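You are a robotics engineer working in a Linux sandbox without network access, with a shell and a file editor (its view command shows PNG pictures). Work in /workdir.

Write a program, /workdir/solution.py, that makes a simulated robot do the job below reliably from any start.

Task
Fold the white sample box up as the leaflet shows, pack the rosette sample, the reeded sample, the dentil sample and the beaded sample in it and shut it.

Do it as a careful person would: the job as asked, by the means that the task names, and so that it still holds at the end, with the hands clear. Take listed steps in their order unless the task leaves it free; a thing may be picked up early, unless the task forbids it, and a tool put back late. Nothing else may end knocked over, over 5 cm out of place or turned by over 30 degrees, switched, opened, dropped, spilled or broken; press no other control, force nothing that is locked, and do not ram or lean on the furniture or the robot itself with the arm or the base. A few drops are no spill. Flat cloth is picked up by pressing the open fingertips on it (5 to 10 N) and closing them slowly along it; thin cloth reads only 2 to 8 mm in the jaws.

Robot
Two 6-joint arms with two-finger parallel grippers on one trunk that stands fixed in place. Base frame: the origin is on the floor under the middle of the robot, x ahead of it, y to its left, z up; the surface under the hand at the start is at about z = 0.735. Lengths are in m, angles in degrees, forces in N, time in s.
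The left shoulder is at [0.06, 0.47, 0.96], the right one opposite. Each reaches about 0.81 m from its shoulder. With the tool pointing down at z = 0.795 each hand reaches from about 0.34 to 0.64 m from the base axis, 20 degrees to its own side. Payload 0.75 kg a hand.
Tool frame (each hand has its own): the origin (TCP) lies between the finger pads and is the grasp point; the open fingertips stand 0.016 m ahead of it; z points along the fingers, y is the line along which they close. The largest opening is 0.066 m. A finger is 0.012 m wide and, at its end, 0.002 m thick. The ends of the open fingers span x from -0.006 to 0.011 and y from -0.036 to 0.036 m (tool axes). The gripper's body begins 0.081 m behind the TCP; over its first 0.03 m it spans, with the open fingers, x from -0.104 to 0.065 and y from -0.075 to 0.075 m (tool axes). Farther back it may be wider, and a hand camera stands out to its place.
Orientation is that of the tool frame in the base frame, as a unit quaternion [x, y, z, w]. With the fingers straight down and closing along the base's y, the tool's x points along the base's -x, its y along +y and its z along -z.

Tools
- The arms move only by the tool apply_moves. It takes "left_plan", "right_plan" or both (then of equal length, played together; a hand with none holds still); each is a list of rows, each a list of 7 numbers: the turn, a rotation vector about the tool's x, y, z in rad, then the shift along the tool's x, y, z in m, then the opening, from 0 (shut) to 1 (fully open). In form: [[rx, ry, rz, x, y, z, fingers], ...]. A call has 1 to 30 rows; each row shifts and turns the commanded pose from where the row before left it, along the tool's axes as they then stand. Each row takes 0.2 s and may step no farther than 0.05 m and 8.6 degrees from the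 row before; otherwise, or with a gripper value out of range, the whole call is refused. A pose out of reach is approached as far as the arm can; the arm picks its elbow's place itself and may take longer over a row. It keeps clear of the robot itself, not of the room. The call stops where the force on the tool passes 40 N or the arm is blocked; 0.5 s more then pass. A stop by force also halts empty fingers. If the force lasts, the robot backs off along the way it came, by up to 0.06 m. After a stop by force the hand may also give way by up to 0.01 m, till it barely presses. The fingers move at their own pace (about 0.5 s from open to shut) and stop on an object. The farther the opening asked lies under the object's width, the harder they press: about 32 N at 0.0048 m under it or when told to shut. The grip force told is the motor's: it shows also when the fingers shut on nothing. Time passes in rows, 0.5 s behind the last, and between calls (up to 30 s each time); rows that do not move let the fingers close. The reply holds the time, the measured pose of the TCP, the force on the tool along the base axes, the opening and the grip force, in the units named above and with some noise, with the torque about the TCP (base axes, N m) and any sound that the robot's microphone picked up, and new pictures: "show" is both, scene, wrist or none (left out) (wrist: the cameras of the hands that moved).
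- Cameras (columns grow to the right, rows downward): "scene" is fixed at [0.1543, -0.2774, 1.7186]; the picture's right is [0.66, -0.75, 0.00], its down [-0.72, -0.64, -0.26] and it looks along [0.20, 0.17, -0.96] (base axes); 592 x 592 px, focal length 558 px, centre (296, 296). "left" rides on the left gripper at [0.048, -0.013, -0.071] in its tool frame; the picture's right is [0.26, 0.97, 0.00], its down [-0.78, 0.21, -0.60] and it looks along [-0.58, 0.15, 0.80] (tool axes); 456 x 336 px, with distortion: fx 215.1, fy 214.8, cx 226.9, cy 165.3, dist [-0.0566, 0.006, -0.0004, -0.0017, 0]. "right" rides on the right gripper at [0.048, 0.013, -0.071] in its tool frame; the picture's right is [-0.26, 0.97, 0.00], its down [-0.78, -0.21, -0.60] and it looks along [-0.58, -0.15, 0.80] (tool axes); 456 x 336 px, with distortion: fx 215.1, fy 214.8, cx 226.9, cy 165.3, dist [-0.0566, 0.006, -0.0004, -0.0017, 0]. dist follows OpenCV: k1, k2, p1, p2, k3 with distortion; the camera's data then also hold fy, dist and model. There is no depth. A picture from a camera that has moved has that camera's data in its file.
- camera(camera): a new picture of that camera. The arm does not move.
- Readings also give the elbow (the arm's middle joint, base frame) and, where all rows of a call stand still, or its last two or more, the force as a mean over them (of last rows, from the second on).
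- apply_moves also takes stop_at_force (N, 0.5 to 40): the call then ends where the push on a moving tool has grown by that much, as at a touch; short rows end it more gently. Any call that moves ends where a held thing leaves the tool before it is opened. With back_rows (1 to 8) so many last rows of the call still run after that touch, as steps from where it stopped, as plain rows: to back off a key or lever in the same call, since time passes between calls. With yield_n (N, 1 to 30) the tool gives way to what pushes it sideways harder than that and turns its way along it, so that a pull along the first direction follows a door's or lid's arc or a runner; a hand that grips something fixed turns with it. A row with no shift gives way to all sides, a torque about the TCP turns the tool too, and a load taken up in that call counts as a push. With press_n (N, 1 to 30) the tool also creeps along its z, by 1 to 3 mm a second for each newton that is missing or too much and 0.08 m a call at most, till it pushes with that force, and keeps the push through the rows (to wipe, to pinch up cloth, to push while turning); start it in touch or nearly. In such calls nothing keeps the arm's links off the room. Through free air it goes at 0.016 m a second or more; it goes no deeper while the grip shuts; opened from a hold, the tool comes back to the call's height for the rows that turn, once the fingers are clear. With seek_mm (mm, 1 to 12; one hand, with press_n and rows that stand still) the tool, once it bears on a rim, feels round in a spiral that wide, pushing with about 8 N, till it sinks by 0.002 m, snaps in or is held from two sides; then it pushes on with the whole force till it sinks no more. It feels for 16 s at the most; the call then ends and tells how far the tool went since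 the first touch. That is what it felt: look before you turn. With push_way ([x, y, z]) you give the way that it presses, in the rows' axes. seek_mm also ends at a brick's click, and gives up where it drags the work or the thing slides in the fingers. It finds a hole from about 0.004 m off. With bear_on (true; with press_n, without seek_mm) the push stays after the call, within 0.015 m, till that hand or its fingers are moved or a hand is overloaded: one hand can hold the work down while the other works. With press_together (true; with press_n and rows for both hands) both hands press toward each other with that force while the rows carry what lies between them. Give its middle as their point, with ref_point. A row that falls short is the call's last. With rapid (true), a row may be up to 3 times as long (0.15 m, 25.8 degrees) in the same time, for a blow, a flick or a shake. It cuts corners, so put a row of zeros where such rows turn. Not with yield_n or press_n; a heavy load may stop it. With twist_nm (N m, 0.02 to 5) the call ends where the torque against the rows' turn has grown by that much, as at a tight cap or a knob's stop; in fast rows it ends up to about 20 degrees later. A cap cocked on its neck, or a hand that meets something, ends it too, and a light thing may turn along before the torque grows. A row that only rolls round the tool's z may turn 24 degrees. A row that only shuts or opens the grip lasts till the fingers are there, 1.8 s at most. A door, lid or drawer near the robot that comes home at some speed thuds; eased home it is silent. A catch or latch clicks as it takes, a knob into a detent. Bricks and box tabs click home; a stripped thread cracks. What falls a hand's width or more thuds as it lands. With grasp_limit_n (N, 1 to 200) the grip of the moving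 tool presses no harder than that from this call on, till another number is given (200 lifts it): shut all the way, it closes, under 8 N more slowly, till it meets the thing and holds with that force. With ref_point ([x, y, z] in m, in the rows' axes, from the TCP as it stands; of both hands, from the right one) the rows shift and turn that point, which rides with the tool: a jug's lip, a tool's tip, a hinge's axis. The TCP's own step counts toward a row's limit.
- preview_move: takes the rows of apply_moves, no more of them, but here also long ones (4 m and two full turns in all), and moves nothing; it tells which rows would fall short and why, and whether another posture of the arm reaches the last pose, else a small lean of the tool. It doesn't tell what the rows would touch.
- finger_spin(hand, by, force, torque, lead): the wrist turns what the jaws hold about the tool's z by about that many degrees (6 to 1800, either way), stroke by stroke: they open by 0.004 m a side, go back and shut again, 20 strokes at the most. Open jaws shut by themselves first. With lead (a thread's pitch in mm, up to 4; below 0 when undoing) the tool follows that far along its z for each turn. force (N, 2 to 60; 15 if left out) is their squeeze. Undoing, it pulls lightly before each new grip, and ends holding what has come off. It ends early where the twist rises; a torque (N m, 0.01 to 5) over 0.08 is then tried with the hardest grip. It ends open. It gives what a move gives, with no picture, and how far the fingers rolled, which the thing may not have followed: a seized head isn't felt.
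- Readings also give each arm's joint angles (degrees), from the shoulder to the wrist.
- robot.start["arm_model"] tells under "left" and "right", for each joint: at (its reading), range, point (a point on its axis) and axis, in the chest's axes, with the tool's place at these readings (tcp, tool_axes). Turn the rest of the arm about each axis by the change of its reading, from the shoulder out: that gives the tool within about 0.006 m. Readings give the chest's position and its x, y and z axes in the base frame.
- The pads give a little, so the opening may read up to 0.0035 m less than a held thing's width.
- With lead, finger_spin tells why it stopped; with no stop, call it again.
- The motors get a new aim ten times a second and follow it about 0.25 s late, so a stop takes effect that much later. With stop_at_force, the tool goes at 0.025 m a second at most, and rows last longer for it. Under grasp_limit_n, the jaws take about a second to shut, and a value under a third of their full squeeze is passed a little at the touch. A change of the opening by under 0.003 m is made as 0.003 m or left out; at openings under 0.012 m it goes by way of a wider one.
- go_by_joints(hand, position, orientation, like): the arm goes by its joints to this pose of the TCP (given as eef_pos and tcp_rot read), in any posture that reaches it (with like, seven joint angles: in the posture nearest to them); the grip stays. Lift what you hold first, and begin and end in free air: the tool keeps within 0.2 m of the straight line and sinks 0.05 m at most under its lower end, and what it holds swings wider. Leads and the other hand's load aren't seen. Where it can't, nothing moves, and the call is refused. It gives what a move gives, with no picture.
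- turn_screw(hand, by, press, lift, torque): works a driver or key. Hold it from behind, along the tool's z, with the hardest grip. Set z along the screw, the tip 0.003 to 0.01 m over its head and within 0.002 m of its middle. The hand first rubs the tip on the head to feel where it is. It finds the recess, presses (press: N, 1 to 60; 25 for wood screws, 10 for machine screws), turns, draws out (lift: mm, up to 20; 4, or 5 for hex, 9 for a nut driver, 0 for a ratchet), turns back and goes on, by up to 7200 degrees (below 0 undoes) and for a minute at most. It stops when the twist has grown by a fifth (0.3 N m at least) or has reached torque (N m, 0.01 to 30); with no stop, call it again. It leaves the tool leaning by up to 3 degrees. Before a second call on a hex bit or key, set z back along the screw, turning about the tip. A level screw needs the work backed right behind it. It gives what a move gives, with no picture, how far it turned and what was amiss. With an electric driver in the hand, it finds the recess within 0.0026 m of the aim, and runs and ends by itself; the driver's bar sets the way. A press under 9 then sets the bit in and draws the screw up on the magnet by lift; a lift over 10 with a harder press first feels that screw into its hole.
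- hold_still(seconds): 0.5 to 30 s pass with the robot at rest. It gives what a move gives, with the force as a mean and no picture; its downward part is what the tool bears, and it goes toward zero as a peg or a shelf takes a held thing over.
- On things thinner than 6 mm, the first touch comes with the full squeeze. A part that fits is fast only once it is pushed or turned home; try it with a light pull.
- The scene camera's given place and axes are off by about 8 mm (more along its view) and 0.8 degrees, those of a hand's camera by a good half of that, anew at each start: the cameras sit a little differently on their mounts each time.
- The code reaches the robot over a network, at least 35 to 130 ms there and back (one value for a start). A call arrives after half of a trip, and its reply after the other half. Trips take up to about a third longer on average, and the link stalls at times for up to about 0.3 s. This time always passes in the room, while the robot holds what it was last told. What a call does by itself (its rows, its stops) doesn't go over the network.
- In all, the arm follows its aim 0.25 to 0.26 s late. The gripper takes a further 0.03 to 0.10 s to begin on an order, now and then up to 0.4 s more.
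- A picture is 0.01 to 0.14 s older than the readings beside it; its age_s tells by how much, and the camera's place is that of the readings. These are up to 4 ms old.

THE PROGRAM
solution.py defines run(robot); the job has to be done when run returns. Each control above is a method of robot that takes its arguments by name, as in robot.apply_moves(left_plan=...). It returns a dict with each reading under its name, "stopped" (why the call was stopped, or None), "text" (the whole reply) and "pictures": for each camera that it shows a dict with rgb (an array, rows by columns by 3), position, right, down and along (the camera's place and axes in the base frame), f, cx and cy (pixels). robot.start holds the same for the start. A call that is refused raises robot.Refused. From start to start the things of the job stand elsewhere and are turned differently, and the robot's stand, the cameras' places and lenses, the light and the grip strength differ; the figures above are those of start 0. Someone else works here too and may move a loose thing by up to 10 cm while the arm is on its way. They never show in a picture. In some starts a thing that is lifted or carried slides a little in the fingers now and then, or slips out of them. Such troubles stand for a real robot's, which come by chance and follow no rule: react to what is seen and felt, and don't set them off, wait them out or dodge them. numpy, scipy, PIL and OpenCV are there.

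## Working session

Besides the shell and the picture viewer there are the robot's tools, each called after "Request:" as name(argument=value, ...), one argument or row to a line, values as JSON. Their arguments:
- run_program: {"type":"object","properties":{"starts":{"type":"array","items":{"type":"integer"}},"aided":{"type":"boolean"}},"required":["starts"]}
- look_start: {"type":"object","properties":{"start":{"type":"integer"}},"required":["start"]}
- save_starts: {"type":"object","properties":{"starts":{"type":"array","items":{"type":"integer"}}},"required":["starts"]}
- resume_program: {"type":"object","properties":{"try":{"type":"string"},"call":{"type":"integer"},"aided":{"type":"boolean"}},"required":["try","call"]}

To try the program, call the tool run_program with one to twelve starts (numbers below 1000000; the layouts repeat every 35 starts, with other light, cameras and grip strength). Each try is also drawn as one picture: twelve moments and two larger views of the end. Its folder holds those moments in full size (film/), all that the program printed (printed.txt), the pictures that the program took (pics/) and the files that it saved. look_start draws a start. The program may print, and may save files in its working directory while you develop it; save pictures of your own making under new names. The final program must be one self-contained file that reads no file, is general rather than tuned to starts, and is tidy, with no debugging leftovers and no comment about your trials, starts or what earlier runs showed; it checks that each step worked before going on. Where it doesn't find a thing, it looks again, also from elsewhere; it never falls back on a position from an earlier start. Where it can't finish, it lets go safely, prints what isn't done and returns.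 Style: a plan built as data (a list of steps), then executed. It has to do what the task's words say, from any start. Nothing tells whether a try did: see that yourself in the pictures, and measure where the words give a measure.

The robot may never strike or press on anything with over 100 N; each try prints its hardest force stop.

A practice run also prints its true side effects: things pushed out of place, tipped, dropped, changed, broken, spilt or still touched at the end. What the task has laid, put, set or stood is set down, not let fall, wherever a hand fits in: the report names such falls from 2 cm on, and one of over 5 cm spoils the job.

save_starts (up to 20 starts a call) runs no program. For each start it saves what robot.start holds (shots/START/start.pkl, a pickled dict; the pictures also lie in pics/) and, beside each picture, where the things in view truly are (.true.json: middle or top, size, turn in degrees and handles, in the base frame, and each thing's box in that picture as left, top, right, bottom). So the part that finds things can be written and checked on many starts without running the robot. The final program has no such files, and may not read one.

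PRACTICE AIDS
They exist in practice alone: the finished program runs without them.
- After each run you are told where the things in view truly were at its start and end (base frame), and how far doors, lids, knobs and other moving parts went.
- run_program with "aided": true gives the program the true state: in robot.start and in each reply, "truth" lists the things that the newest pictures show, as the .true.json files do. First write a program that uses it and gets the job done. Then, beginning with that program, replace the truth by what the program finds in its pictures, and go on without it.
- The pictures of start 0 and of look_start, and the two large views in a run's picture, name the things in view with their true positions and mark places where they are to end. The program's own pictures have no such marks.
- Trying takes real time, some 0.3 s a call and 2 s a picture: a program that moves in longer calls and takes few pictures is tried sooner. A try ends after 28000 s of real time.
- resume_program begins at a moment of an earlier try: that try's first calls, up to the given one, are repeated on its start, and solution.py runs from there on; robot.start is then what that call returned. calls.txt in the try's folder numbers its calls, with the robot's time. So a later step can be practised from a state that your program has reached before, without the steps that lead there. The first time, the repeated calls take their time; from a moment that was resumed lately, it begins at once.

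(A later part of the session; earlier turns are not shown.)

```bash
cd /workdir; ls; cat mot.py; cat solution.py; cat mock.py
```

```text
__pycache__
cal1.pkl
cal1.py
cal2.py
cal3.py
dev.py
fing.py
kin.py
last.sh
mock.py
mont.py
mot.py
pics
rect.py
runs
shots
solution.py
start0
tile.py
v
vis.py
import numpy as np, pickle, cv2
from scipy.spatial.transform import Rotation as R, Slerp
from kin import *
import vis
np.set_printoptions(precision=4,suppress=True,linewidth=170)
TZ=0.735
def Rz(a): return rodr([0,0,1],np.radians(a))
def Ry(a): return rodr([0,1,0],np.radians(a))
def Rx(a): return rodr([1,0,0],np.radians(a))
DOWN=np.diag([-1.,1,-1])
DEAD=np.radians([.17,1.03,.45,.2,.3,.25])
KP=np.array([150,140,200,40,80,20.])
CAL={(12,'left'):([-0.4,0.21,-0.51,1.05,0.48,1.98],[3.8,0.91,-2.95],[0.13,0.07,-0.49]),
(12,'right'):([1.14,0.11,-0.16,-3.12,0.04,0.09],[-1.81,-1.96,1.79],[-0.12,0.13,0.06]),
(0,'left'):([0.31,0.02,-0.12,0.32,-1.01,0.59],[-5.02,-0.98,3.9],[-0.12,-0.18,-0.09]),
(0,'right'):([-0.33,-0.06,0.25,-0.9,1.17,0.8],[1.27,-1.56,-1.61],[0.1,0.2,0.22])}
class Hand:
    def __init__(s,B,h,start,k):
        s.B=B;s.h=h;s.arm=Arm(start,h); s.off=np.radians(CAL[k,h][0])
        s.qc=qof(start,h); s.qd=s.qc.copy(); s.s=np.zeros(6); s.bias=np.zeros(6); s.g=1.;s.nb=0
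        s.cp=np.array(start[h+'_eef_pos']); s.cR=s.arm.fk(s.qc)[1]
    def q(s): return qof(s.B.o,s.h)
    def pose(s):
        q=s.q(); p,Rm=s.arm.fk(q+s.off); return p+(np.array(s.B.o[s.h+'_eef_pos'])-s.arm.fk(q)[0])*0.0,Rm
    def want(s): return s.arm.fk(s.qd+s.off)
    def plan(s,way,step=0.02,ang=6):
        "way: list of (p,R,g,F[,n]) true TCP poses -> rows"
        rows=[]; p0,R0=s.want(); g0=s.g
        for w in way:
            p,Rm,g,F=w[:4]; dr=R.from_matrix(R0.T@Rm).as_rotvec()
            n=w[4] if len(w)>4 else int(max(1,np.ceil(np.linalg.norm(p-p0)/step),np.ceil(np.degrees(np.linalg.norm(dr))/ang)))
            for i in range(1,n+1):
                t=i/n; q,e=s.arm.ik(p0+(p-p0)*t,R0@R.from_rotvec(dr*t).as_matrix(),s.qd+s.off); q=q-s.off
                if e>1e-3 or (q<s.arm.lim[:,0]).any() or (q>s.arm.lim[:,1]).any(): raise Exception(f'unreachable {s.h} {p} {np.degrees(q)} {e}')
                dq=q-s.qd; s.s=np.clip(s.s+dq/np.radians(.04),-1,1); s.qd=q
                qc=q+DEAD*s.s-s.bias+(s.arm.jac(q)[:3].T@np.array(F,float))/KP
                rows+=s.rowsto(qc,g0+(g-g0)*t)
            p0,R0,g0=p,Rm,g
        s.g=g0; return rows
    def rowsto(s,qc,g):
        p,Rm=s.arm.fk(qc); s.qc=qc; dr=R.from_matrix(s.cR.T@Rm).as_rotvec(); d=p-s.cp
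        n=int(max(1,np.ceil(np.linalg.norm(d)/0.049),np.ceil(np.degrees(np.linalg.norm(dr))/8.5))); rows=[]
        for i in range(n):
            rows.append([float(x) for x in np.r_[dr/n,s.cR.T@d/n,np.clip(g,0,1)]]); s.cR=s.cR@R.from_rotvec(dr/n).as_matrix()
        s.cp=p; return rows
    def go(s,way,step=0.02,ang=6,learn=False,**kw):
        rows=s.plan(way,step,ang)
        while rows:
            k=dict(kw)
            if len(rows)>30: k.pop('show',None)
            s.B.call(**{s.h+'_plan':rows[:30]},**k); rows=rows[30:]
            if s.B.o['stopped']:
                if 'commanded pose is now' in s.B.o['stopped']:
                    s.qd=s.q(); s.qc=s.q(); s.cp=np.array(s.B.o[s.h+'_eef_pos']); s.cR=R.from_quat(s.B.o[s.h+'_tcp_rot']).as_matrix(); s.s*=0
                return s.B.o
        if learn:
            s.nb+=1; s.bias+=(s.q()-s.qd)*max(0.25,1/s.nb)
        return s.B.o
    def to(s,p,Rm,g=None,F=(0,0,0),**kw): return s.go([(np.array(p,float),Rm,s.g if g is None else g,F)],**kw)
    def rep(s,tag=''):
        p,Rm=s.pose(); c,cR=s.want()
        s.B.log(tag,s.h[0],s.B.n,'err',np.round((p-c)*1e3,1),'F',s.B.o[s.h+'_contact_force'],'op',s.B.o[s.h+'_opening'],s.B.o[s.h+'_finger_force'],s.B.truth())
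class Bot:
    def __init__(s,robot,k):
        s.r=robot;s.o=robot.start;s.n=0;s.f=open('log.txt','w'); s.all=[s.o]
        s.L=Hand(s,'left',s.o,k); s.R=Hand(s,'right',s.o,k); s.T={}; s.upd()
    def upd(s):
        for t in s.o.get('truth',[]): s.T[t['name'].replace('white sample box','').strip() or 'box']=t
    def call(s,**kw):
        s.o=s.r.apply_moves(**kw); s.n+=1; s.upd(); s.all.append(s.o)
        if s.o['stopped']: s.log('STOP',s.o['stopped'])
        for l in s.o['text'].split('\n'):
            if 'sound' in l or 'click' in l: s.log('SOUND',l)
    def log(s,*a): print(*a,file=s.f,flush=True)
    def truth(s):
        ab=lambda n:''.join(w[0] for w in n.split())
        b=s.T.get('box')
        return '' if not b else f"| {b['centre']} y{b['yaw']} t{b['tilt']} "+' '.join(f"{ab(n)}={t['now']:.0f}" for n,t in s.T.items() if 'now' in t and abs(t['now'])>0.5)
    def save(s): pickle.dump(s.all,open('log.pkl','wb'))

def boxpose(T):
    K={'front wall':(0,-.0715),'back wall':(0,.0717),'left side':(-.0916,0),'right side':(.0916,0)}
    c=np.array(T['box']['centre'][:2]); a=np.radians(T['box']['yaw']); 
    A=[(0,0)];Bp=[c]
    for n,k in K.items():
        if n in T and np.linalg.norm(np.array(T[n]['pivot'][:2])-c-Rz(T['box']['yaw'])[:2,:2]@k)<0.0025: A.append(k);Bp.append(T[n]['pivot'][:2])
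    A=np.array(A)@[1,1j];Bp=np.array(Bp)@[1,1j]
    if len(A)>2:
        z=((Bp-Bp.mean())*np.conj(A-A.mean())).sum(); a=a+np.clip(np.angle(z*np.exp(-1j*a)),-.008,.008)
    c=Bp.mean()-A.mean()*np.exp(1j*a)
    return np.array([c.real,c.imag,TZ]),Rz(np.degrees(a))
def tool(yaw,tilt=0,pitch=0):
    "tool y along direction yaw; tilt>0 leans the body toward +y(tool) ; pitch about tool y"
    return Rz(yaw-90)@Rx(-tilt)@Ry(pitch)@DOWN
def at(P,Rm,f,op,x=0.0035,z=0.016):
    "TCP such that finger f (+1/-1/0) inner tip edge is at P"
    return np.array(P)-Rm@np.array([x,f*op/2,z])
import sys; sys.path.insert(0,'/workdir')
from mot import *
def run(robot):
    b=Bot(robot,12); L,Rr=b.L,b.R
    c,Rb=boxpose(b.T)
    def W(P,tilt,f,op,F=0,n=None,g=None,yaw=180):
        Rm=Rb@tool(yaw,tilt); w=(at(c+Rb@np.array(P),Rm,f,op),Rm,op/0.066 if g is None else g,(0,0,-F))
        return w+(n,) if n else w
    L.go([W([-0.146,0,0.12],15,1,.04)],learn=True)
    Rr.to([0.36,-0.25,0.9],DOWN,learn=True)
    for z in (0.08,0.03): Rr.go([W([0.03,0,z],-30,0,0)],learn=True)
    Rr.go([W([0.03,0,0.009],-30,0,0)],step=0.005,learn=True)
    Rr.go([W([0.03,0,0.004],-30,0,0,0,3),W([0.03,0,0.004],-30,0,0,8,3)]); Rr.rep('hold')
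    for al in (45,30,15,55):
        c,Rb=boxpose(b.T); op=.04
        u=-0.146; z0=0.002*np.sin(np.radians(al))
        L.go([W([u,0,0.04],al,1,op)],learn=True)
        L.go([W([u,0,0.02],al,1,op)],learn=True)
        L.go([W([u,0,0.007],al,1,op)],step=0.005,learn=True)
        L.go([W([u,0,z0],al,1,op,1,4)]); L.rep('down %d'%al)
        for u in (-0.139,-0.135,-0.131):
            L.go([W([u,0,z0],al,1,op,1,4)]); L.rep('push')
        L.go([W([u,0,0.004],al,1,op,0,3)],show='wrist'); L.rep('up')
        L.go([W([u,0,0.008],al,1,op,0,3)]); L.rep('up')
        if b.T['left side']['now']>4: break
        L.go([W([-0.15,0,0.02],al,1,op,0,4)]); L.rep('rel')
    else: return
    def arc(th,r=0.036): 
        t=np.radians(th); return [-0.0916-r*np.cos(t)-0.0015*np.sin(t),0,0.0015+r*np.sin(t)-0.0015*np.cos(t)]
    for th in (20,40,60,90):
        L.go([W(arc(t),45,1,op,0,2) for t in np.linspace(th-20,th,3)[1:]]); L.rep(th)
        t=np.radians(th); P=np.array(arc(th)); 
        L.go([W(P+0.025*np.array([-np.sin(t),0,-np.cos(t)])*min(1,th/60),45,1,op,0,4)]); L.rep('back')
        L.go([W(arc(th),45,1,op,0,4)])
import sys,pickle,json,runpy,os,numpy as np,copy
sys.path.insert(0,'/workdir')
from kin import *
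class Mock:
    class Refused(Exception): pass
    def __init__(s,k):
        s.start=pickle.load(open(f'/workdir/shots/{k}/start.pkl','rb'))
        T={}
        for c in('scene','left','right'):
            for t in json.load(open(f'/workdir/shots/{k}/pics/000_{c}.true.json'))['things']: T[t['name']]=t
        s.start['truth']=list(T.values()); s.o=dict(s.start); s.arm={h:Arm(s.start,h) for h in('left','right')}
        s.q={h:qof(s.start,h) for h in s.arm}
    def apply_moves(s,**kw):
        s.o=dict(s.o)
        for h in s.arm:
            rows=kw.get(h+'_plan')
            if not rows: continue
            assert len(rows)<=30
            p,Rm=s.arm[h].fk(s.q[h])
            for r in rows:
                assert np.linalg.norm(r[3:6])<=.05 and np.linalg.norm(r[:3])<=np.radians(8.6) and 0<=r[6]<=1
                p=p+Rm@r[3:6]; Rm=Rm@R.from_rotvec(r[:3]).as_matrix(); s.q[h],e=s.arm[h].ik(p,Rm,s.q[h])
            s.o[h+'_eef_pos']=list(p); s.o[h+'_tcp_rot']=list(R.from_matrix(Rm).as_quat()); s.o[h+'_opening']=r[6]*.066
            s.o[h+'_joint angles']=list(np.insert(np.degrees(s.q[h]),2,0))
        return s.o
    def camera(s,**k): return s.o
    def hold_still(s,**k): return s.o
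if __name__=='__main__':
    os.makedirs('/tmp/mock',exist_ok=True); os.chdir('/tmp/mock')
    runpy.run_path('/workdir/solution.py')['run'](Mock(int(sys.argv[1]))); print('mock ok')
```

```bash
cd /workdir; cat kin.py; cat vis.py; cat cal3.py; cat last.sh tile.py
```

```text
import numpy as np
from scipy.spatial.transform import Rotation as R
IDX=[0,1,3,4,5,6]
def rodr(a,t):
    K=np.array([[0,-a[2],a[1]],[a[2],0,-a[0]],[-a[1],a[0],0]])
    return np.eye(3)+np.sin(t)*K+(1-np.cos(t))*K@K
class Arm:
    def __init__(s,start,h):
        m=start['arm_model'][h]; c=np.array(start['chest position'])
        s.q0=np.radians(np.array(m['at'])[IDX]); s.pt=np.array(m['point'])[IDX]+c
        ax=np.array(m['axis'])[IDX]; s.ax=ax/np.linalg.norm(ax,axis=1)[:,None]
        s.tcp=np.array(m['tcp'])+c; s.R0=R.from_matrix(np.array(m['tool_axes']).T).as_matrix()
        s.lim=np.radians(np.array(m['range'])[IDX])
    def fk(s,q,full=False):
        Rm=np.eye(3);t=np.zeros(3);A=[];P=[]
        for a,p,d in zip(s.ax,s.pt,q-s.q0):
            A.append(Rm@a);P.append(Rm@p+t)
            r=rodr(a,d); t=t+Rm@(p-r@p); Rm=Rm@r
        p=Rm@s.tcp+t; Rm=Rm@s.R0
        return (p,Rm,np.array(A),np.array(P)) if full else (p,Rm)
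    def jac(s,q):
        p,Rm,A,P=s.fk(q,True); return np.vstack([np.cross(A,p-P).T,A.T])
    def ik(s,p,Rm,q):
        q=q.copy()
        for i in range(40):
            a,b,A,P=s.fk(q,True); e=np.r_[p-a,R.from_matrix(Rm@b.T).as_rotvec()]
            if np.abs(e).max()<1e-6: break
            J=np.vstack([np.cross(A,a-P).T,A.T])
            d=np.linalg.solve(J.T@J+1e-6*np.eye(6),J.T@e); q+=d/max(1,np.abs(d).max()/0.3)
        return q,np.abs(e).max()
def qof(o,h): return np.radians(np.array(o[h+'_joint angles'])[IDX])
import numpy as np, cv2
from scipy.spatial.transform import Rotation as R
from scipy.optimize import least_squares
from scipy import ndimage as ndi
HALF=np.array([(0,-.170),(.034,-.170),(.035,-.173),(.067,-.173),(.068,-.170),(.0865,-.170),(.089,-.1252),(.089,-.1187),(.0925,-.1187),(.0925,-.069),
 (.0955,-.069),(.0955,-.1272),(.128,-.1272),(.1378,-.1075),(.1378,-.068),(.1395,-.068),(.1395,.068),(.1378,.068),(.1378,.103),(.128,.1225),(.0955,.1225),(.0955,.069),
 (.0925,.069),(.0925,.1184),(.0885,.1184),(.0885,.124),(.096,.126),(.104,.1312),(.1115,.1398),(.1183,.150),(.1275,.1675),(.1275,.230),(.0885,.245),(.0885,.252),(.083,.252),(.072,.290),(0,.290)])
OUT=np.vstack([HALF,HALF[::-1][1:-1]*[-1,1]])
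def camR(c): return np.array([c['right'],c['down'],c['along']]).T
def projq(c,q):
    z=np.maximum(q[...,2],1e-3); x=q[...,0]/z; y=q[...,1]/z
    if 'dist' in c:
        k1,k2,p1,p2,k3=c['dist']; r=np.minimum(x*x+y*y,4); f=1+k1*r+k2*r*r+k3*r**3
        x,y=x*f+2*p1*x*y+p2*(r+2*x*x),y*f+p1*(r+2*y*y)+2*p2*x*y
    return np.stack([c['f']*x+c['cx']-0.5,c.get('fy',c['f'])*y+c['cy']-0.5],-1)
def proj(c,P,pose=None):
    p,Rm=pose if pose is not None else (np.array(c['position']),camR(c))
    return projq(c,(P-p)@Rm)
def boxpts(uv,cen,yaw,z=0.738):
    a=np.radians(yaw); return np.c_[cen[0]+uv[:,0]*np.cos(a)-uv[:,1]*np.sin(a),cen[1]+uv[:,0]*np.sin(a)+uv[:,1]*np.cos(a),np.full(len(uv),z)]
def dense(poly,step=0.004):
    P=[];N=[]
    for a,b in zip(poly,np.roll(poly,-1,0)):
        L=np.linalg.norm(b-a); n=max(1,int(L/step)); t=(np.arange(n)+.5)/n
        P.append(a+t[:,None]*(b-a)); N.append(np.tile([(b-a)[1]/L,-(b-a)[0]/L],(n,1)))
    return np.vstack(P),np.vstack(N)
SLOTS=[np.array([(.032,-.0628),(.068,-.0628),(.068,-.0672),(.032,-.0672)])*[s,1] for s in (1,-1)]
SLOTS[1]=SLOTS[1][::-1]
def model(out=OUT,slots=SLOTS,step=0.001):
    a=[dense(p,step) for p in [out]+slots]
    return np.vstack([x[0] for x in a]),np.vstack([x[1] for x in a])
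def edges(rgb):
    "subpixel card/wood edge points with outward normals"
    f=cv2.GaussianBlur(rgb.astype(np.float32),(0,0),0.8)
    B=f[...,2]; gx=cv2.Sobel(B,cv2.CV_32F,1,0)/8; gy=cv2.Sobel(B,cv2.CV_32F,0,1)/8; m=np.hypot(gx,gy)
    y,x=np.nonzero((m>4)&(m>0.06*B)); k=(x>4)&(y>4)&(x<B.shape[1]-5)&(y<B.shape[0]-5); x,y=x[k],y[k]
    n=-np.c_[gx[y,x],gy[y,x]]/m[y,x][:,None]; P=np.c_[x,y].astype(float)
    S=lambda im,d:ndi.map_coordinates(im,(P+d*n)[:,::-1].T,order=1)
    a,b,c=S(m,-1),m[y,x],S(m,1); k=(b>=a)&(b>c)
    off=0.5*(a-c)/np.minimum(a-2*b+c,-1e-6); P=(P+off[:,None]*n)[k]; n=n[k]
    ratio=(B+2)/(f[...,0]+2)
    ins=S(ratio,-3); out=np.minimum(np.minimum(S(ratio,2),S(ratio,3)),S(ratio,4)); 
    k=(ins>0.72)&(out<0.72*ins)&(S(B,-3)>60)&(S(f[...,0],3)>45)
    return P[k],n[k]
from scipy.spatial import cKDTree
def icp(c,E,MP,MN,pose,sched=(25,15,8,5,3,2,1.5,1.5),prior=(0.01,0.06)):
    P,n=E; p0,R0=pose; x=np.zeros(6)
    po=lambda x:(p0+x[:3],R.from_rotvec(x[3:]).as_matrix()@R0)
    T=np.c_[-MN[:,1],MN[:,0],MN[:,2]*0]
    for s in sched:
      for it in range(2):
        a=proj(c,MP,po(x)); t=proj(c,MP+T*1e-4,po(x))-a; t/=np.linalg.norm(t,axis=1)[:,None]+1e-12
        nn=np.c_[-t[:,1],t[:,0]]; o=proj(c,MP+MN*1e-4,po(x))-a; nn*=np.sign((nn*o).sum(1))[:,None]
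        w=s*1.5+4
        d,j=cKDTree(np.c_[a,nn*w]).query(np.c_[P,n*w]); k=d<2*s+3; j=j[k]
        if k.sum()<20: return None
        f=lambda x:((proj(c,MP[j],po(x))-P[k])*nn[j]).sum(1)
        r=f(x); J=np.stack([(f(x+1e-5*e)-r)/1e-5 for e in np.eye(6)],1)
        W=1/(1+(r/(s/2))**2)/(s/2)**2/10; Pr=np.diag([prior[0]**-2]*3+[prior[1]**-2]*3)
        H=J.T@(J*W[:,None])+Pr; x=x-np.linalg.solve(H,J.T@(W*r)+Pr@x)
    return dict(pose=po(x),x=x,n=int((abs(r)<1).sum()),rms=np.sqrt(np.mean(np.minimum(r*r,4))),H=H,j=j,P=P[k],nn=nn[j],r=r)
import pickle,sys
from vis import *
from kin import *
np.set_printoptions(precision=2,suppress=True,linewidth=200)
res=pickle.load(open('cal1.pkl','rb'))
def skew(a): return np.array([[0,-a[2],a[1]],[a[2],0,-a[0]],[-a[1],a[0],0]])
def grav(arm,q):
    p,Rm,A,P=arm.fk(q,True)
    ms=[(1,0.8,P[1]+(P[2]-P[1])*0.7),(2,0.35,P[2]+(P[3]-P[2])*.5),(3,0.4,P[4]-(P[4]-P[3])*.4),(4,0.12,P[5]),(5,0.6,p-Rm[:,2]*0.11-Rm[:,0]*0.025)]
    t=np.zeros(6)
    for j in range(6):
        for k,m,c in ms:
            if k>=j: t[j]+=A[j]@np.cross(c-P[j],[0,0,-9.81*m])
    return t
for run in ['004_start0','004_start12']:
  L=pickle.load(open(f'/workdir/runs/{run}/log.pkl','rb')); cen=np.array(L[0]['truth'][0]['centre'])
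  for h in('left','right'):
   arm=Arm(L[0],h)
   for use in [('o',),('o','g'),('o','b'),('o','g','b'),('o','g','s')]:
    Js=[];Hs=[];xs=[]
    for (r,i,hh),f in res.items():
        if r!=run or hh!=h or f['n']<250: continue
        o=L[i]; c=o['pictures'][h]; q=qof(o,h); p,Rm,A,P=arm.fk(q,True); cp=np.array(c['position'])
        Jq=np.vstack([np.cross(A,cp-P).T,A.T])
        Z=np.zeros((3,3)); Jm=np.block([[Rm,Z],[Z,Rm]])
        Jb=np.array([[1,0,0,0,0,0],[0,1,0,0,0,0],[0,0,1,0,0,0],np.r_[np.cross([0,0,1],cp-cen),0,0,1]]).T
        dq=np.sign(q-qof(L[i-1],h)); g=grav(arm,q)
        F={'o':Jq,'g':Jq*g,'b':Jq*dq,'s':Jq*np.tanh(g/0.05)}
        Js.append(np.hstack([Jm*([.004]*3+[.01]*3),Jb*[.001,.001,.0005,.006]]+[F[u]*{'o':.02,'g':.02,'b':.01,'s':.01}[u] for u in use]))
        Pr=np.diag([0.01**-2]*3+[0.06**-2]*3); H=f['H']-Pr+1e-3*Pr; x=np.linalg.solve(H,f['H']@f['x'])
        C=np.linalg.inv(H)+np.diag([.0003**2]*3+[.001**2]*3)
        Hs.append(np.linalg.inv(C)); xs.append(x)
    N=np.eye(Js[0].shape[1])+sum(J.T@H@J for J,H in zip(Js,Hs)); th=np.linalg.solve(N,sum(J.T@H@x for J,H,x in zip(Js,Hs,xs)))
    chi=[(x-J@th)@H@(x-J@th) for J,H,x in zip(Js,Hs,xs)]
    print(run[4:],h,use,'chi',np.round(np.mean(chi),1),np.round(np.median(chi),1),'mount',th[:3]*4,np.degrees(th[3:6]*.01),*[np.degrees(th[10+6*k:16+6*k]*{'o':.02,'g':.02,'b':.01,'s':.01}[u]) for k,u in enumerate(use)])
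D=$(ls -d /workdir/runs/* | tail -1); cut -c1-${1:-200} $D/log.txt; grep -A12 Traceback $D/printed.txt; echo $D
import sys,cv2,numpy as np
# tile.py out scale cols files...
out,sc,cols=sys.argv[1],float(sys.argv[2]),int(sys.argv[3])
ims=[]
for f in sys.argv[4:]:
    im=cv2.imread(f); im=cv2.resize(im,None,fx=sc,fy=sc,interpolation=cv2.INTER_CUBIC if sc>1 else cv2.INTER_AREA)
    cv2.putText(im,f.split('/')[-1][:-4],(4,14),0,0.5,(0,0,255),1); ims.append(im)
H=max(i.shape[0] for i in ims);W=max(i.shape[1] for i in ims)
rows=-(-len(ims)//cols); m=np.zeros((rows*H,cols*W,3),np.uint8)
for k,i in enumerate(ims): m[k//cols*H:k//cols*H+i.shape[0],k%cols*W:k%cols*W+i.shape[1]]=i
cv2.imwrite(out,m)
```

View /workdir/start0/pics/000_scene.png

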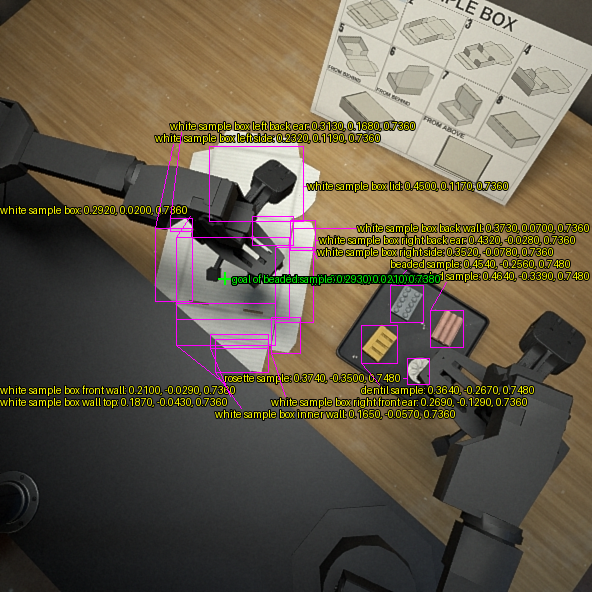

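```bash
cd /workdir; ls v runs runs/012_start12 runs/012_start12/pics; sh last.sh | head -50; cat shots/12/pics/000_scene.true.json | head -c 3500
```

```text
runs:
003_start0
004_start0
004_start12
005_start12
006_start12
007_start12
008_start12
009_start12
010_start12
011_start12
012_start12

runs/012_start12:
calls.txt
film
film.png
log.txt
pics
printed.txt
solution.py

runs/012_start12/pics:
000_left.json
000_left.png
000_right.json
000_right.png
000_scene.json
000_scene.png
018_left.json
018_left.png
030_left.json
030_left.png
042_left.json
042_left.png
055_left.json
055_left.png

v:
a.png
m0.png
m12.png
m18.png
m24.png
m30.png
m6.png
hold r 6 err [ 0.9  1.4 -0.4] F [0.1, -0.6, 18.7] op 0.0 17.5 | [0.343, 0.053, 0.736] y-99.0 t0 
down 45 l 10 err [ 0.1 -0.3  0.7] F [-2.4, 1.5, 7.3] op 0.0398 0.0 | [0.343, 0.053, 0.736] y-99.0 t0 
push l 11 err [2.  6.7 0.6] F [-8.1, 15.4, 15.5] op 0.0398 0.2 | [0.343, 0.053, 0.736] y-99.0 t0 
push l 12 err [3.3 9.2 0.9] F [-8.5, 21.7, 20.6] op 0.0398 0.1 | [0.343, 0.053, 0.736] y-99.0 t0 
push l 13 err [ 3.9 11.4  0.7] F [-8.6, 26.4, 22.6] op 0.0398 0.0 | [0.343, 0.053, 0.736] y-99.0 t0 
STOP stopped in row 2 (left hand): the force on the tool passed its limit at 40 N (the readings are from after the stop); the commanded pose is now the measured one
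up l 14 err [0. 0. 0.] F [0.9, -1.2, -0.6] op 0.04 0.0 | [0.343, 0.053, 0.736] y-99.0 t0 
up l 15 err [ 0.9  5.6 -2.8] F [-0.5, 2.0, -7.8] op 0.04 0.1 | [0.343, 0.053, 0.736] y-99.0 t0 
rel l 16 err [-4.2  4.1 -2.8] F [9.6, -5.1, -10.7] op 0.04 0.0 | [0.343, 0.053, 0.736] y-99.0 t0 
down 30 l 20 err [-0.6  2.   0.4] F [-15.0, 10.1, 14.5] op 0.04 0.1 | [0.343, 0.054, 0.736] y-99.0 t0 
push l 21 err [1.7 8.  1. ] F [-19.0, 19.2, 20.8] op 0.0405 1.3 | [0.343, 0.054, 0.736] y-99.0 t0 
push l 22 err [ 2.2 10.6  0.9] F [-13.8, 14.7, 11.1] op 0.0408 2.3 | [0.343, 0.054, 0.736] y-99.0 t0 
push l 23 err [ 3.6 12.9  0.8] F [-13.5, 24.5, 23.7] op 0.041 2.7 | [0.343, 0.054, 0.736] y-99.0 t0 
up l 24 err [-0.5  6.8 -1.8] F [7.9, -1.1, -8.8] op 0.0405 1.1 | [0.343, 0.053, 0.736] y-99.0 t0 
up l 25 err [-4.1  5.  -2.9] F [6.7, -3.0, -9.8] op 0.04 0.1 | [0.343, 0.053, 0.736] y-99.0 t0 
rel l 26 err [-1.5  3.3 -1.9] F [9.2, -6.2, -9.5] op 0.04 0.0 | [0.343, 0.053, 0.736] y-99.0 t0 
down 15 l 30 err [-3.4  3.8  0. ] F [-15.8, 14.1, 17.0] op 0.0405 1.2 | [0.343, 0.053, 0.736] y-99.0 t0 
push l 31 err [-0.8  6.4  0.5] F [-14.4, 15.2, 14.1] op 0.041 2.3 | [0.343, 0.053, 0.736] y-99.0 t0 
push l 32 err [1.6 4.9 1.1] F [-11.9, 14.6, 11.4] op 0.041 2.2 | [0.343, 0.053, 0.736] y-99.0 t0 
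push l 33 err [2.1 8.4 1. ] F [-13.4, 19.8, 16.1] op 0.0418 4.0 | [0.343, 0.053, 0.736] y-99.0 t0 
up l 34 err [ 3.  4. -2.] F [2.4, 1.5, -8.4] op 0.0405 1.2 | [0.343, 0.051, 0.736] y-99.0 t0 
up l 35 err [-0.3  1.8 -2.6] F [1.4, 0.6, -7.9] op 0.04 0.0 | [0.343, 0.05, 0.736] y-99.0 t0 ls=1
rel l 36 err [0.2 0.7 0.1] F [9.5, -8.0, -8.6] op 0.04 0.0 | [0.343, 0.05, 0.736] y-99.0 t0 ls=1
down 55 l 40 err [2.1 0.2 0.3] F [-10.0, 4.2, 13.0] op 0.039 0.0 | [0.343, 0.05, 0.736] y-99.0 t0 ls=1
push l 41 err [4.  5.  0.6] F [-9.4, 12.4, 12.8] op 0.0395 0.0 | [0.343, 0.05, 0.736] y-99.0 t0 ls=1
push l 42 err [6.2 6.7 1. ] F [-7.7, 16.8, 16.8] op 0.0393 0.1 | [0.343, 0.05, 0.736] y-99.0 t0 ls=1
push l 43 err [6.8 6.8 0.7] F [-2.3, 13.3, 10.4] op 0.0395 0.0 | [0.343, 0.05, 0.736] y-99.0 t0 ls=1
up l 44 err [ 0.9  3.4 -0.6] F [9.7, -0.7, -11.3] op 0.0405 1.0 | [0.342, 0.046, 0.736] y-99.0 t0 
up l 45 err [-0.5  0.4 -0.3] F [9.1, -3.6, -11.4] op 0.04 0.0 | [0.342, 0.045, 0.736] y-99.0 t0 
rel l 46 err [-1.4 -0.5  0.1] F [8.4, -5.1, -10.8] op 0.04 0.1 | [0.342, 0.045, 0.736] y-99.0 t0 
/workdir/runs/012_start12
{"time_s": 0.0, "things": [{"name": "white sample box", "centre": [0.343, 0.053, 0.736], "size": [0.183, 0.143, 0.003], "yaw": -99.0, "tilt": 0, "foot_top_z": [0.735, 0.738], "box": [255, 326, 377, 424]}, {"name": "rosette sample", "centre": [0.308, -0.267, 0.748], "size": [0.044, 0.044, 0.017], "yaw": -66.0, "tilt": 0, "foot_top_z": [0.739, 0.756], "box": [370, 261, 391, 278]}, {"name": "white sample box inside", "top": [0.344, 0.053, 0.738], "size": [0.156, 0.106], "yaw": -99.0}, {"name": "reeded sample", "centre": [0.344, -0.349, 0.748], "size": [0.056, 0.036, 0.018], "yaw": -62.0, "tilt": 0, "foot_top_z": [0.739, 0.757], "box": [363, 241, 382, 256]}, {"name": "dentil sample",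 "centre": [0.384, -0.233, 0.748], "size": [0.056, 0.036, 0.018], "yaw": -71.0, "tilt": 0, "foot_top_z": [0.739, 0.757], "box": [334, 260, 352, 282]}, {"name": "beaded sample", "centre": [0.421, -0.315, 0.748], "size": [0.056, 0.036, 0.018], "yaw": -63.0, "tilt": 0, "foot_top_z": [0.739, 0.757], "box": [328, 239, 347, 259]}, {"name": "white sample box right side", "centre": [0.325, -0.061, 0.736], "moves": "turns", "axis": [-0.99, 0.16, 0.0], "pivot": [0.328, -0.037, 0.736], "now": 0.0, "shut_open": [90.0, 0.0], "box": [309, 313, 385, 350]}, {"name": "white sample box right front ear", "centre": [0.228, -0.045, 0.736], "handles": [[0.207, -0.038, 0.736]], "moves": "turns", "axis": [0.16, 0.99, 0.0], "pivot": [0.257, -0.051, 0.736], "now": -0.0, "shut_open": [90.0, 0.0], "box": [377, 335, 414, 361]}, {"name": "white sample box front wall", "centre": [0.249, 0.068, 0.736], "moves": "turns", "axis": [0.16, 0.99, 0.0], "pivot": [0.272, 0.064, 0.736], "now": -0.0, "shut_open": [90.0, 0.0], "box": [332, 351, 403, 437]}, {"name": "white sample box wall top", "centre": [0.222, 0.072, 0.736], "moves": "turns", "axis": [0.16, 0.99, 0.0], "pivot": [0.226, 0.072, 0.736], "now": -0.0, "shut_open": [90.0, 0.0], "box": [361, 361, 405, 437]}, {"name": "white sample box inner wall", "centre": [0.196, 0.076, 0.736], "handles": [[0.181, 0.079, 0.736]], "moves": "turns", "axis": [0.16, 0.99, 0.0], "pivot": [0.219, 0.073, 0.736], "now": 0.0, "shut_open": [90.0, 0.0], "box": [365, 362, 418, 448]}, {"name": "white sample box right back ear", "centre": [0.418, -0.076, 0.736], "handles": [[0.439, -0.075, 0.736]], "moves": "turns", "axis": [-0.16, -0.99, 0.0], "pivot": [0.392, -0.072, 0.736], "now": 0.0, "shut_open": [90.0, 0.0], "box": [286, 308, 320, 326]}, {"name": "sample tray", "centre": [0.364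, -0.291, 0.741], "size": [0.21, 0.2, 0.012], "yaw": -66.0, "tilt": 0, "foot_top_z": [0.735, 0.747], "box": [311, 235, 413, 293]}, {"name": "white sample box back wall", "centre": [0.437, 0.038, 0.736], "moves": "turns", "axis": [-0.16, -0.99, 0.0], "pivot": [0.413, 0.042, 0.736], "now": -0.0, "shut_open": [90.0, 0.0], "box": [232, 318, 307, 391]}, {"name": "white sample box left side", "centre": [0.361, 0.167, 0.736], "moves": "turns", "axis": [0.99, -0.16, 0.0], "pivot": [0.357, 0.143, 0.736], "now": 0.0, "shut_open": [90.0, 0.0], "box": [240, 391, 330, 446]}, {"name": "white sample box left front ear", "centre": [0.265, 0.182, 0.736], "handles": [[0.241, 0.176, 0.736]], "moves": "turns", "axis": [0.16, 0.99, 0.0], "pivot": [0.294, 0.178, 0.736], "now": -0.0, "shut_open": [90.0, 0.0], "box": [317, 424, 365, 457]}]}
```

```bash
cd /workdir; cat runs/011_start12/solution.py; cut -c1-170 runs/011_start12/log.txt; python3 tile.py v/a.png 0.55 4 shots/{1,3,5,8,12,17,22,29}/pics/000_scene.png
```

```text
import sys; sys.path.insert(0,'/workdir')
from mot import *
def run(robot):
    b=Bot(robot,12); L,Rr=b.L,b.R
    Rr.to([0.36,-0.25,0.9],DOWN,learn=True)
    Rr.to([0.42,-0.02,0.80],Rz(90)@Ry(-35)@DOWN,1)
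    def W(P,tilt,f,op,F=0,n=None,g=None):
        Rm=Rb@tool(180,tilt); w=(at(c+Rb@np.array(P),Rm,f,op),Rm,op/0.066 if g is None else g,(0,0,-F))
        return w+(n,) if n else w
    for F,G in ((4,2),(6,4),(8,6)):
        c,Rb=boxpose(b.T); op=.058
        u=-0.146
        L.go([W([u,0,0.06],6,1,op)],learn=True,grasp_limit_n=G)
        L.go([W([u,0,0.03],6,1,op)],learn=True)
        L.go([W([u,0,0.007],6,1,op)],step=0.005,learn=True); L.rep()
        L.go([W([u,0,0.001],6,1,op,0,4)]); L.rep('down')
        L.go([W([-0.136,0,0.001],6,1,op,0,4)]); L.rep('push')
        ua=-0.136+op
        L.go([W([ua,0,0.003],1.5,-1,op,F,4)]); L.rep('A down')
        L.g=0
        L.go([W([ua,0,0.003],1.5,-1,op,F,6,0)]); L.rep('squeeze')
        for t in (-2,-6,-15,-30):
            op=b.o['left_opening']
            L.go([W([ua,0,0.003],t,-1,op,F,4,0)]); L.rep(t)
            if t in(-6,-30): robot.camera(camera='right')
            if t<-5 and b.T['left side']['now']<2: break
        op=b.o['left_opening']; L.g=op/.066
        L.go([W([ua,0,0.015],t,-1,op,0,4)]); L.rep('rel')
        L.go([W([-0.1,0,0.08],0,-1,.066,0)],show='wrist'); L.rep('rel')
        if b.T['left side']['now']>2: break
 l 5 err [1.  0.4 1.2] F [-7.6, 7.2, 4.8] op 0.059 0.0 | [0.343, 0.053, 0.736] y-99.0 t0 
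down l 6 err [ 2.  -0.1  0.6] F [-7.1, 7.2, 5.0] op 0.059 0.1 | [0.343, 0.053, 0.736] y-99.0 t0 
push l 7 err [ 3.3 -2.4  2.7] F [-9.9, 8.3, 3.6] op 0.059 0.1 | [0.343, 0.053, 0.736] y-99.0 t0 
A down l 8 err [ 3.5 -3.5  2.3] F [-6.7, 9.5, 10.0] op 0.059 0.1 | [0.343, 0.053, 0.736] y-99.0 t0 
squeeze l 9 err [ 3.6 -2.   1.8] F [-5.3, 9.2, 10.8] op 0.053 1.7 | [0.342, 0.051, 0.736] y-99.0 t0 
-2 l 10 err [ 2.9 -3.8  0.4] F [-7.8, 7.5, 7.0] op 0.0365 0.9 | [0.342, 0.054, 0.736] y-99.0 t0 
-6 l 11 err [ 2.6 -2.2 -0.7] F [-8.2, 10.9, 7.2] op 0.0125 0.0 | [0.343, 0.059, 0.736] y-100.0 t0 
rel l 12 err [ 4.3 -1.2  1.3] F [-0.5, 1.8, -8.4] op 0.0123 0.1 | [0.343, 0.059, 0.736] y-100.0 t0 
rel l 13 err [ 1.4 -1.6  2.2] F [9.3, -10.4, -5.8] op 0.0658 0.0 | [0.343, 0.059, 0.736] y-100.0 t0 
 l 16 err [ 2.5 -0.9  1.3] F [1.4, -1.2, 4.5] op 0.0587 0.0 | [0.343, 0.059, 0.736] y-100.0 t0 
down l 17 err [-0.7 -0.1 -0.2] F [-5.3, 4.9, 6.0] op 0.0587 0.2 | [0.343, 0.059, 0.736] y-100.0 t0 
push l 18 err [ 2.2 -1.1  1.7] F [-11.1, 9.4, 4.8] op 0.0587 0.1 | [0.343, 0.057, 0.736] y-99.0 t0 
A down l 19 err [ 1.1 -0.6  0.5] F [-9.5, 10.7, 14.9] op 0.0583 0.0 | [0.343, 0.057, 0.736] y-99.0 t0 
squeeze l 20 err [ 1.8 -1.   0.5] F [-6.3, 7.7, 15.5] op 0.058 4.7 | [0.343, 0.056, 0.736] y-99.0 t0 
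-2 l 21 err [ 1.8 -0.8  0.1] F [-9.8, 12.1, 17.8] op 0.0578 4.5 | [0.343, 0.056, 0.736] y-99.0 t0 ls=4
-6 l 22 err [ 1.1 -5.3 -0.1] F [-3.7, 1.6, 11.1] op 0.045 1.0 | [0.343, 0.058, 0.736] y-99.0 t0 
rel l 23 err [ 1.9 -0.8 -0.4] F [0.0, 1.2, -8.6] op 0.0455 0.1 | [0.343, 0.059, 0.737] y-99.0 t0 
rel l 24 err [ 3.1 -0.7 -0.5] F [10.1, -9.6, -5.6] op 0.066 0.1 | [0.343, 0.059, 0.737] y-99.0 t0 
 l 27 err [-0.9  0.8 -0.8] F [-1.6, 1.6, 5.5] op 0.0573 0.0 | [0.343, 0.059, 0.737] y-99.0 t0 
down l 28 err [-2.3  1.9 -0.6] F [-12.4, 9.9, 9.8] op 0.0578 1.0 | [0.343, 0.059, 0.737] y-99.0 t0 
push l 29 err [ 2.  -1.2  0.9] F [-8.2, 9.5, 3.9] op 0.0575 0.2 | [0.343, 0.056, 0.736] y-99.0 t0 
A down l 30 err [ 1.  -1.3  0.9] F [-8.0, 9.5, 17.3] op 0.057 0.0 | [0.343, 0.056, 0.736] y-99.0 t0 
squeeze l 31 err [ 0.8 -1.1  0.5] F [-5.4, 6.8, 19.4] op 0.0563 5.7 | [0.343, 0.056, 0.736] y-99.0 t0 
-2 l 32 err [ 1.  -0.5  0.5] F [-9.1, 12.7, 18.9] op 0.056 4.2 | [0.343, 0.056, 0.736] y-99.0 t0 ls=4
-6 l 33 err [ 1.  -0.5  0.5] F [-6.3, 10.2, 17.2] op 0.056 4.0 | [0.343, 0.056, 0.736] y-99.0 t0 ls=9
-15 l 34 err [ 0.1 -4.7 -1.1] F [-6.4, 6.2, 12.0] op 0.0415 0.5 | [0.343, 0.058, 0.736] y-99.0 t0 
rel l 35 err [ 1.3 -0.4 -1.1] F [0.1, 2.2, -8.0] op 0.0418 0.0 | [0.343, 0.059, 0.737] y-99.0 t0 
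rel l 36 err [ 1.3 -0.8 -1.2] F [11.1, -10.0, -3.9] op 0.0655 0.0 | [0.343, 0.059, 0.737] y-99.0 t0 
```

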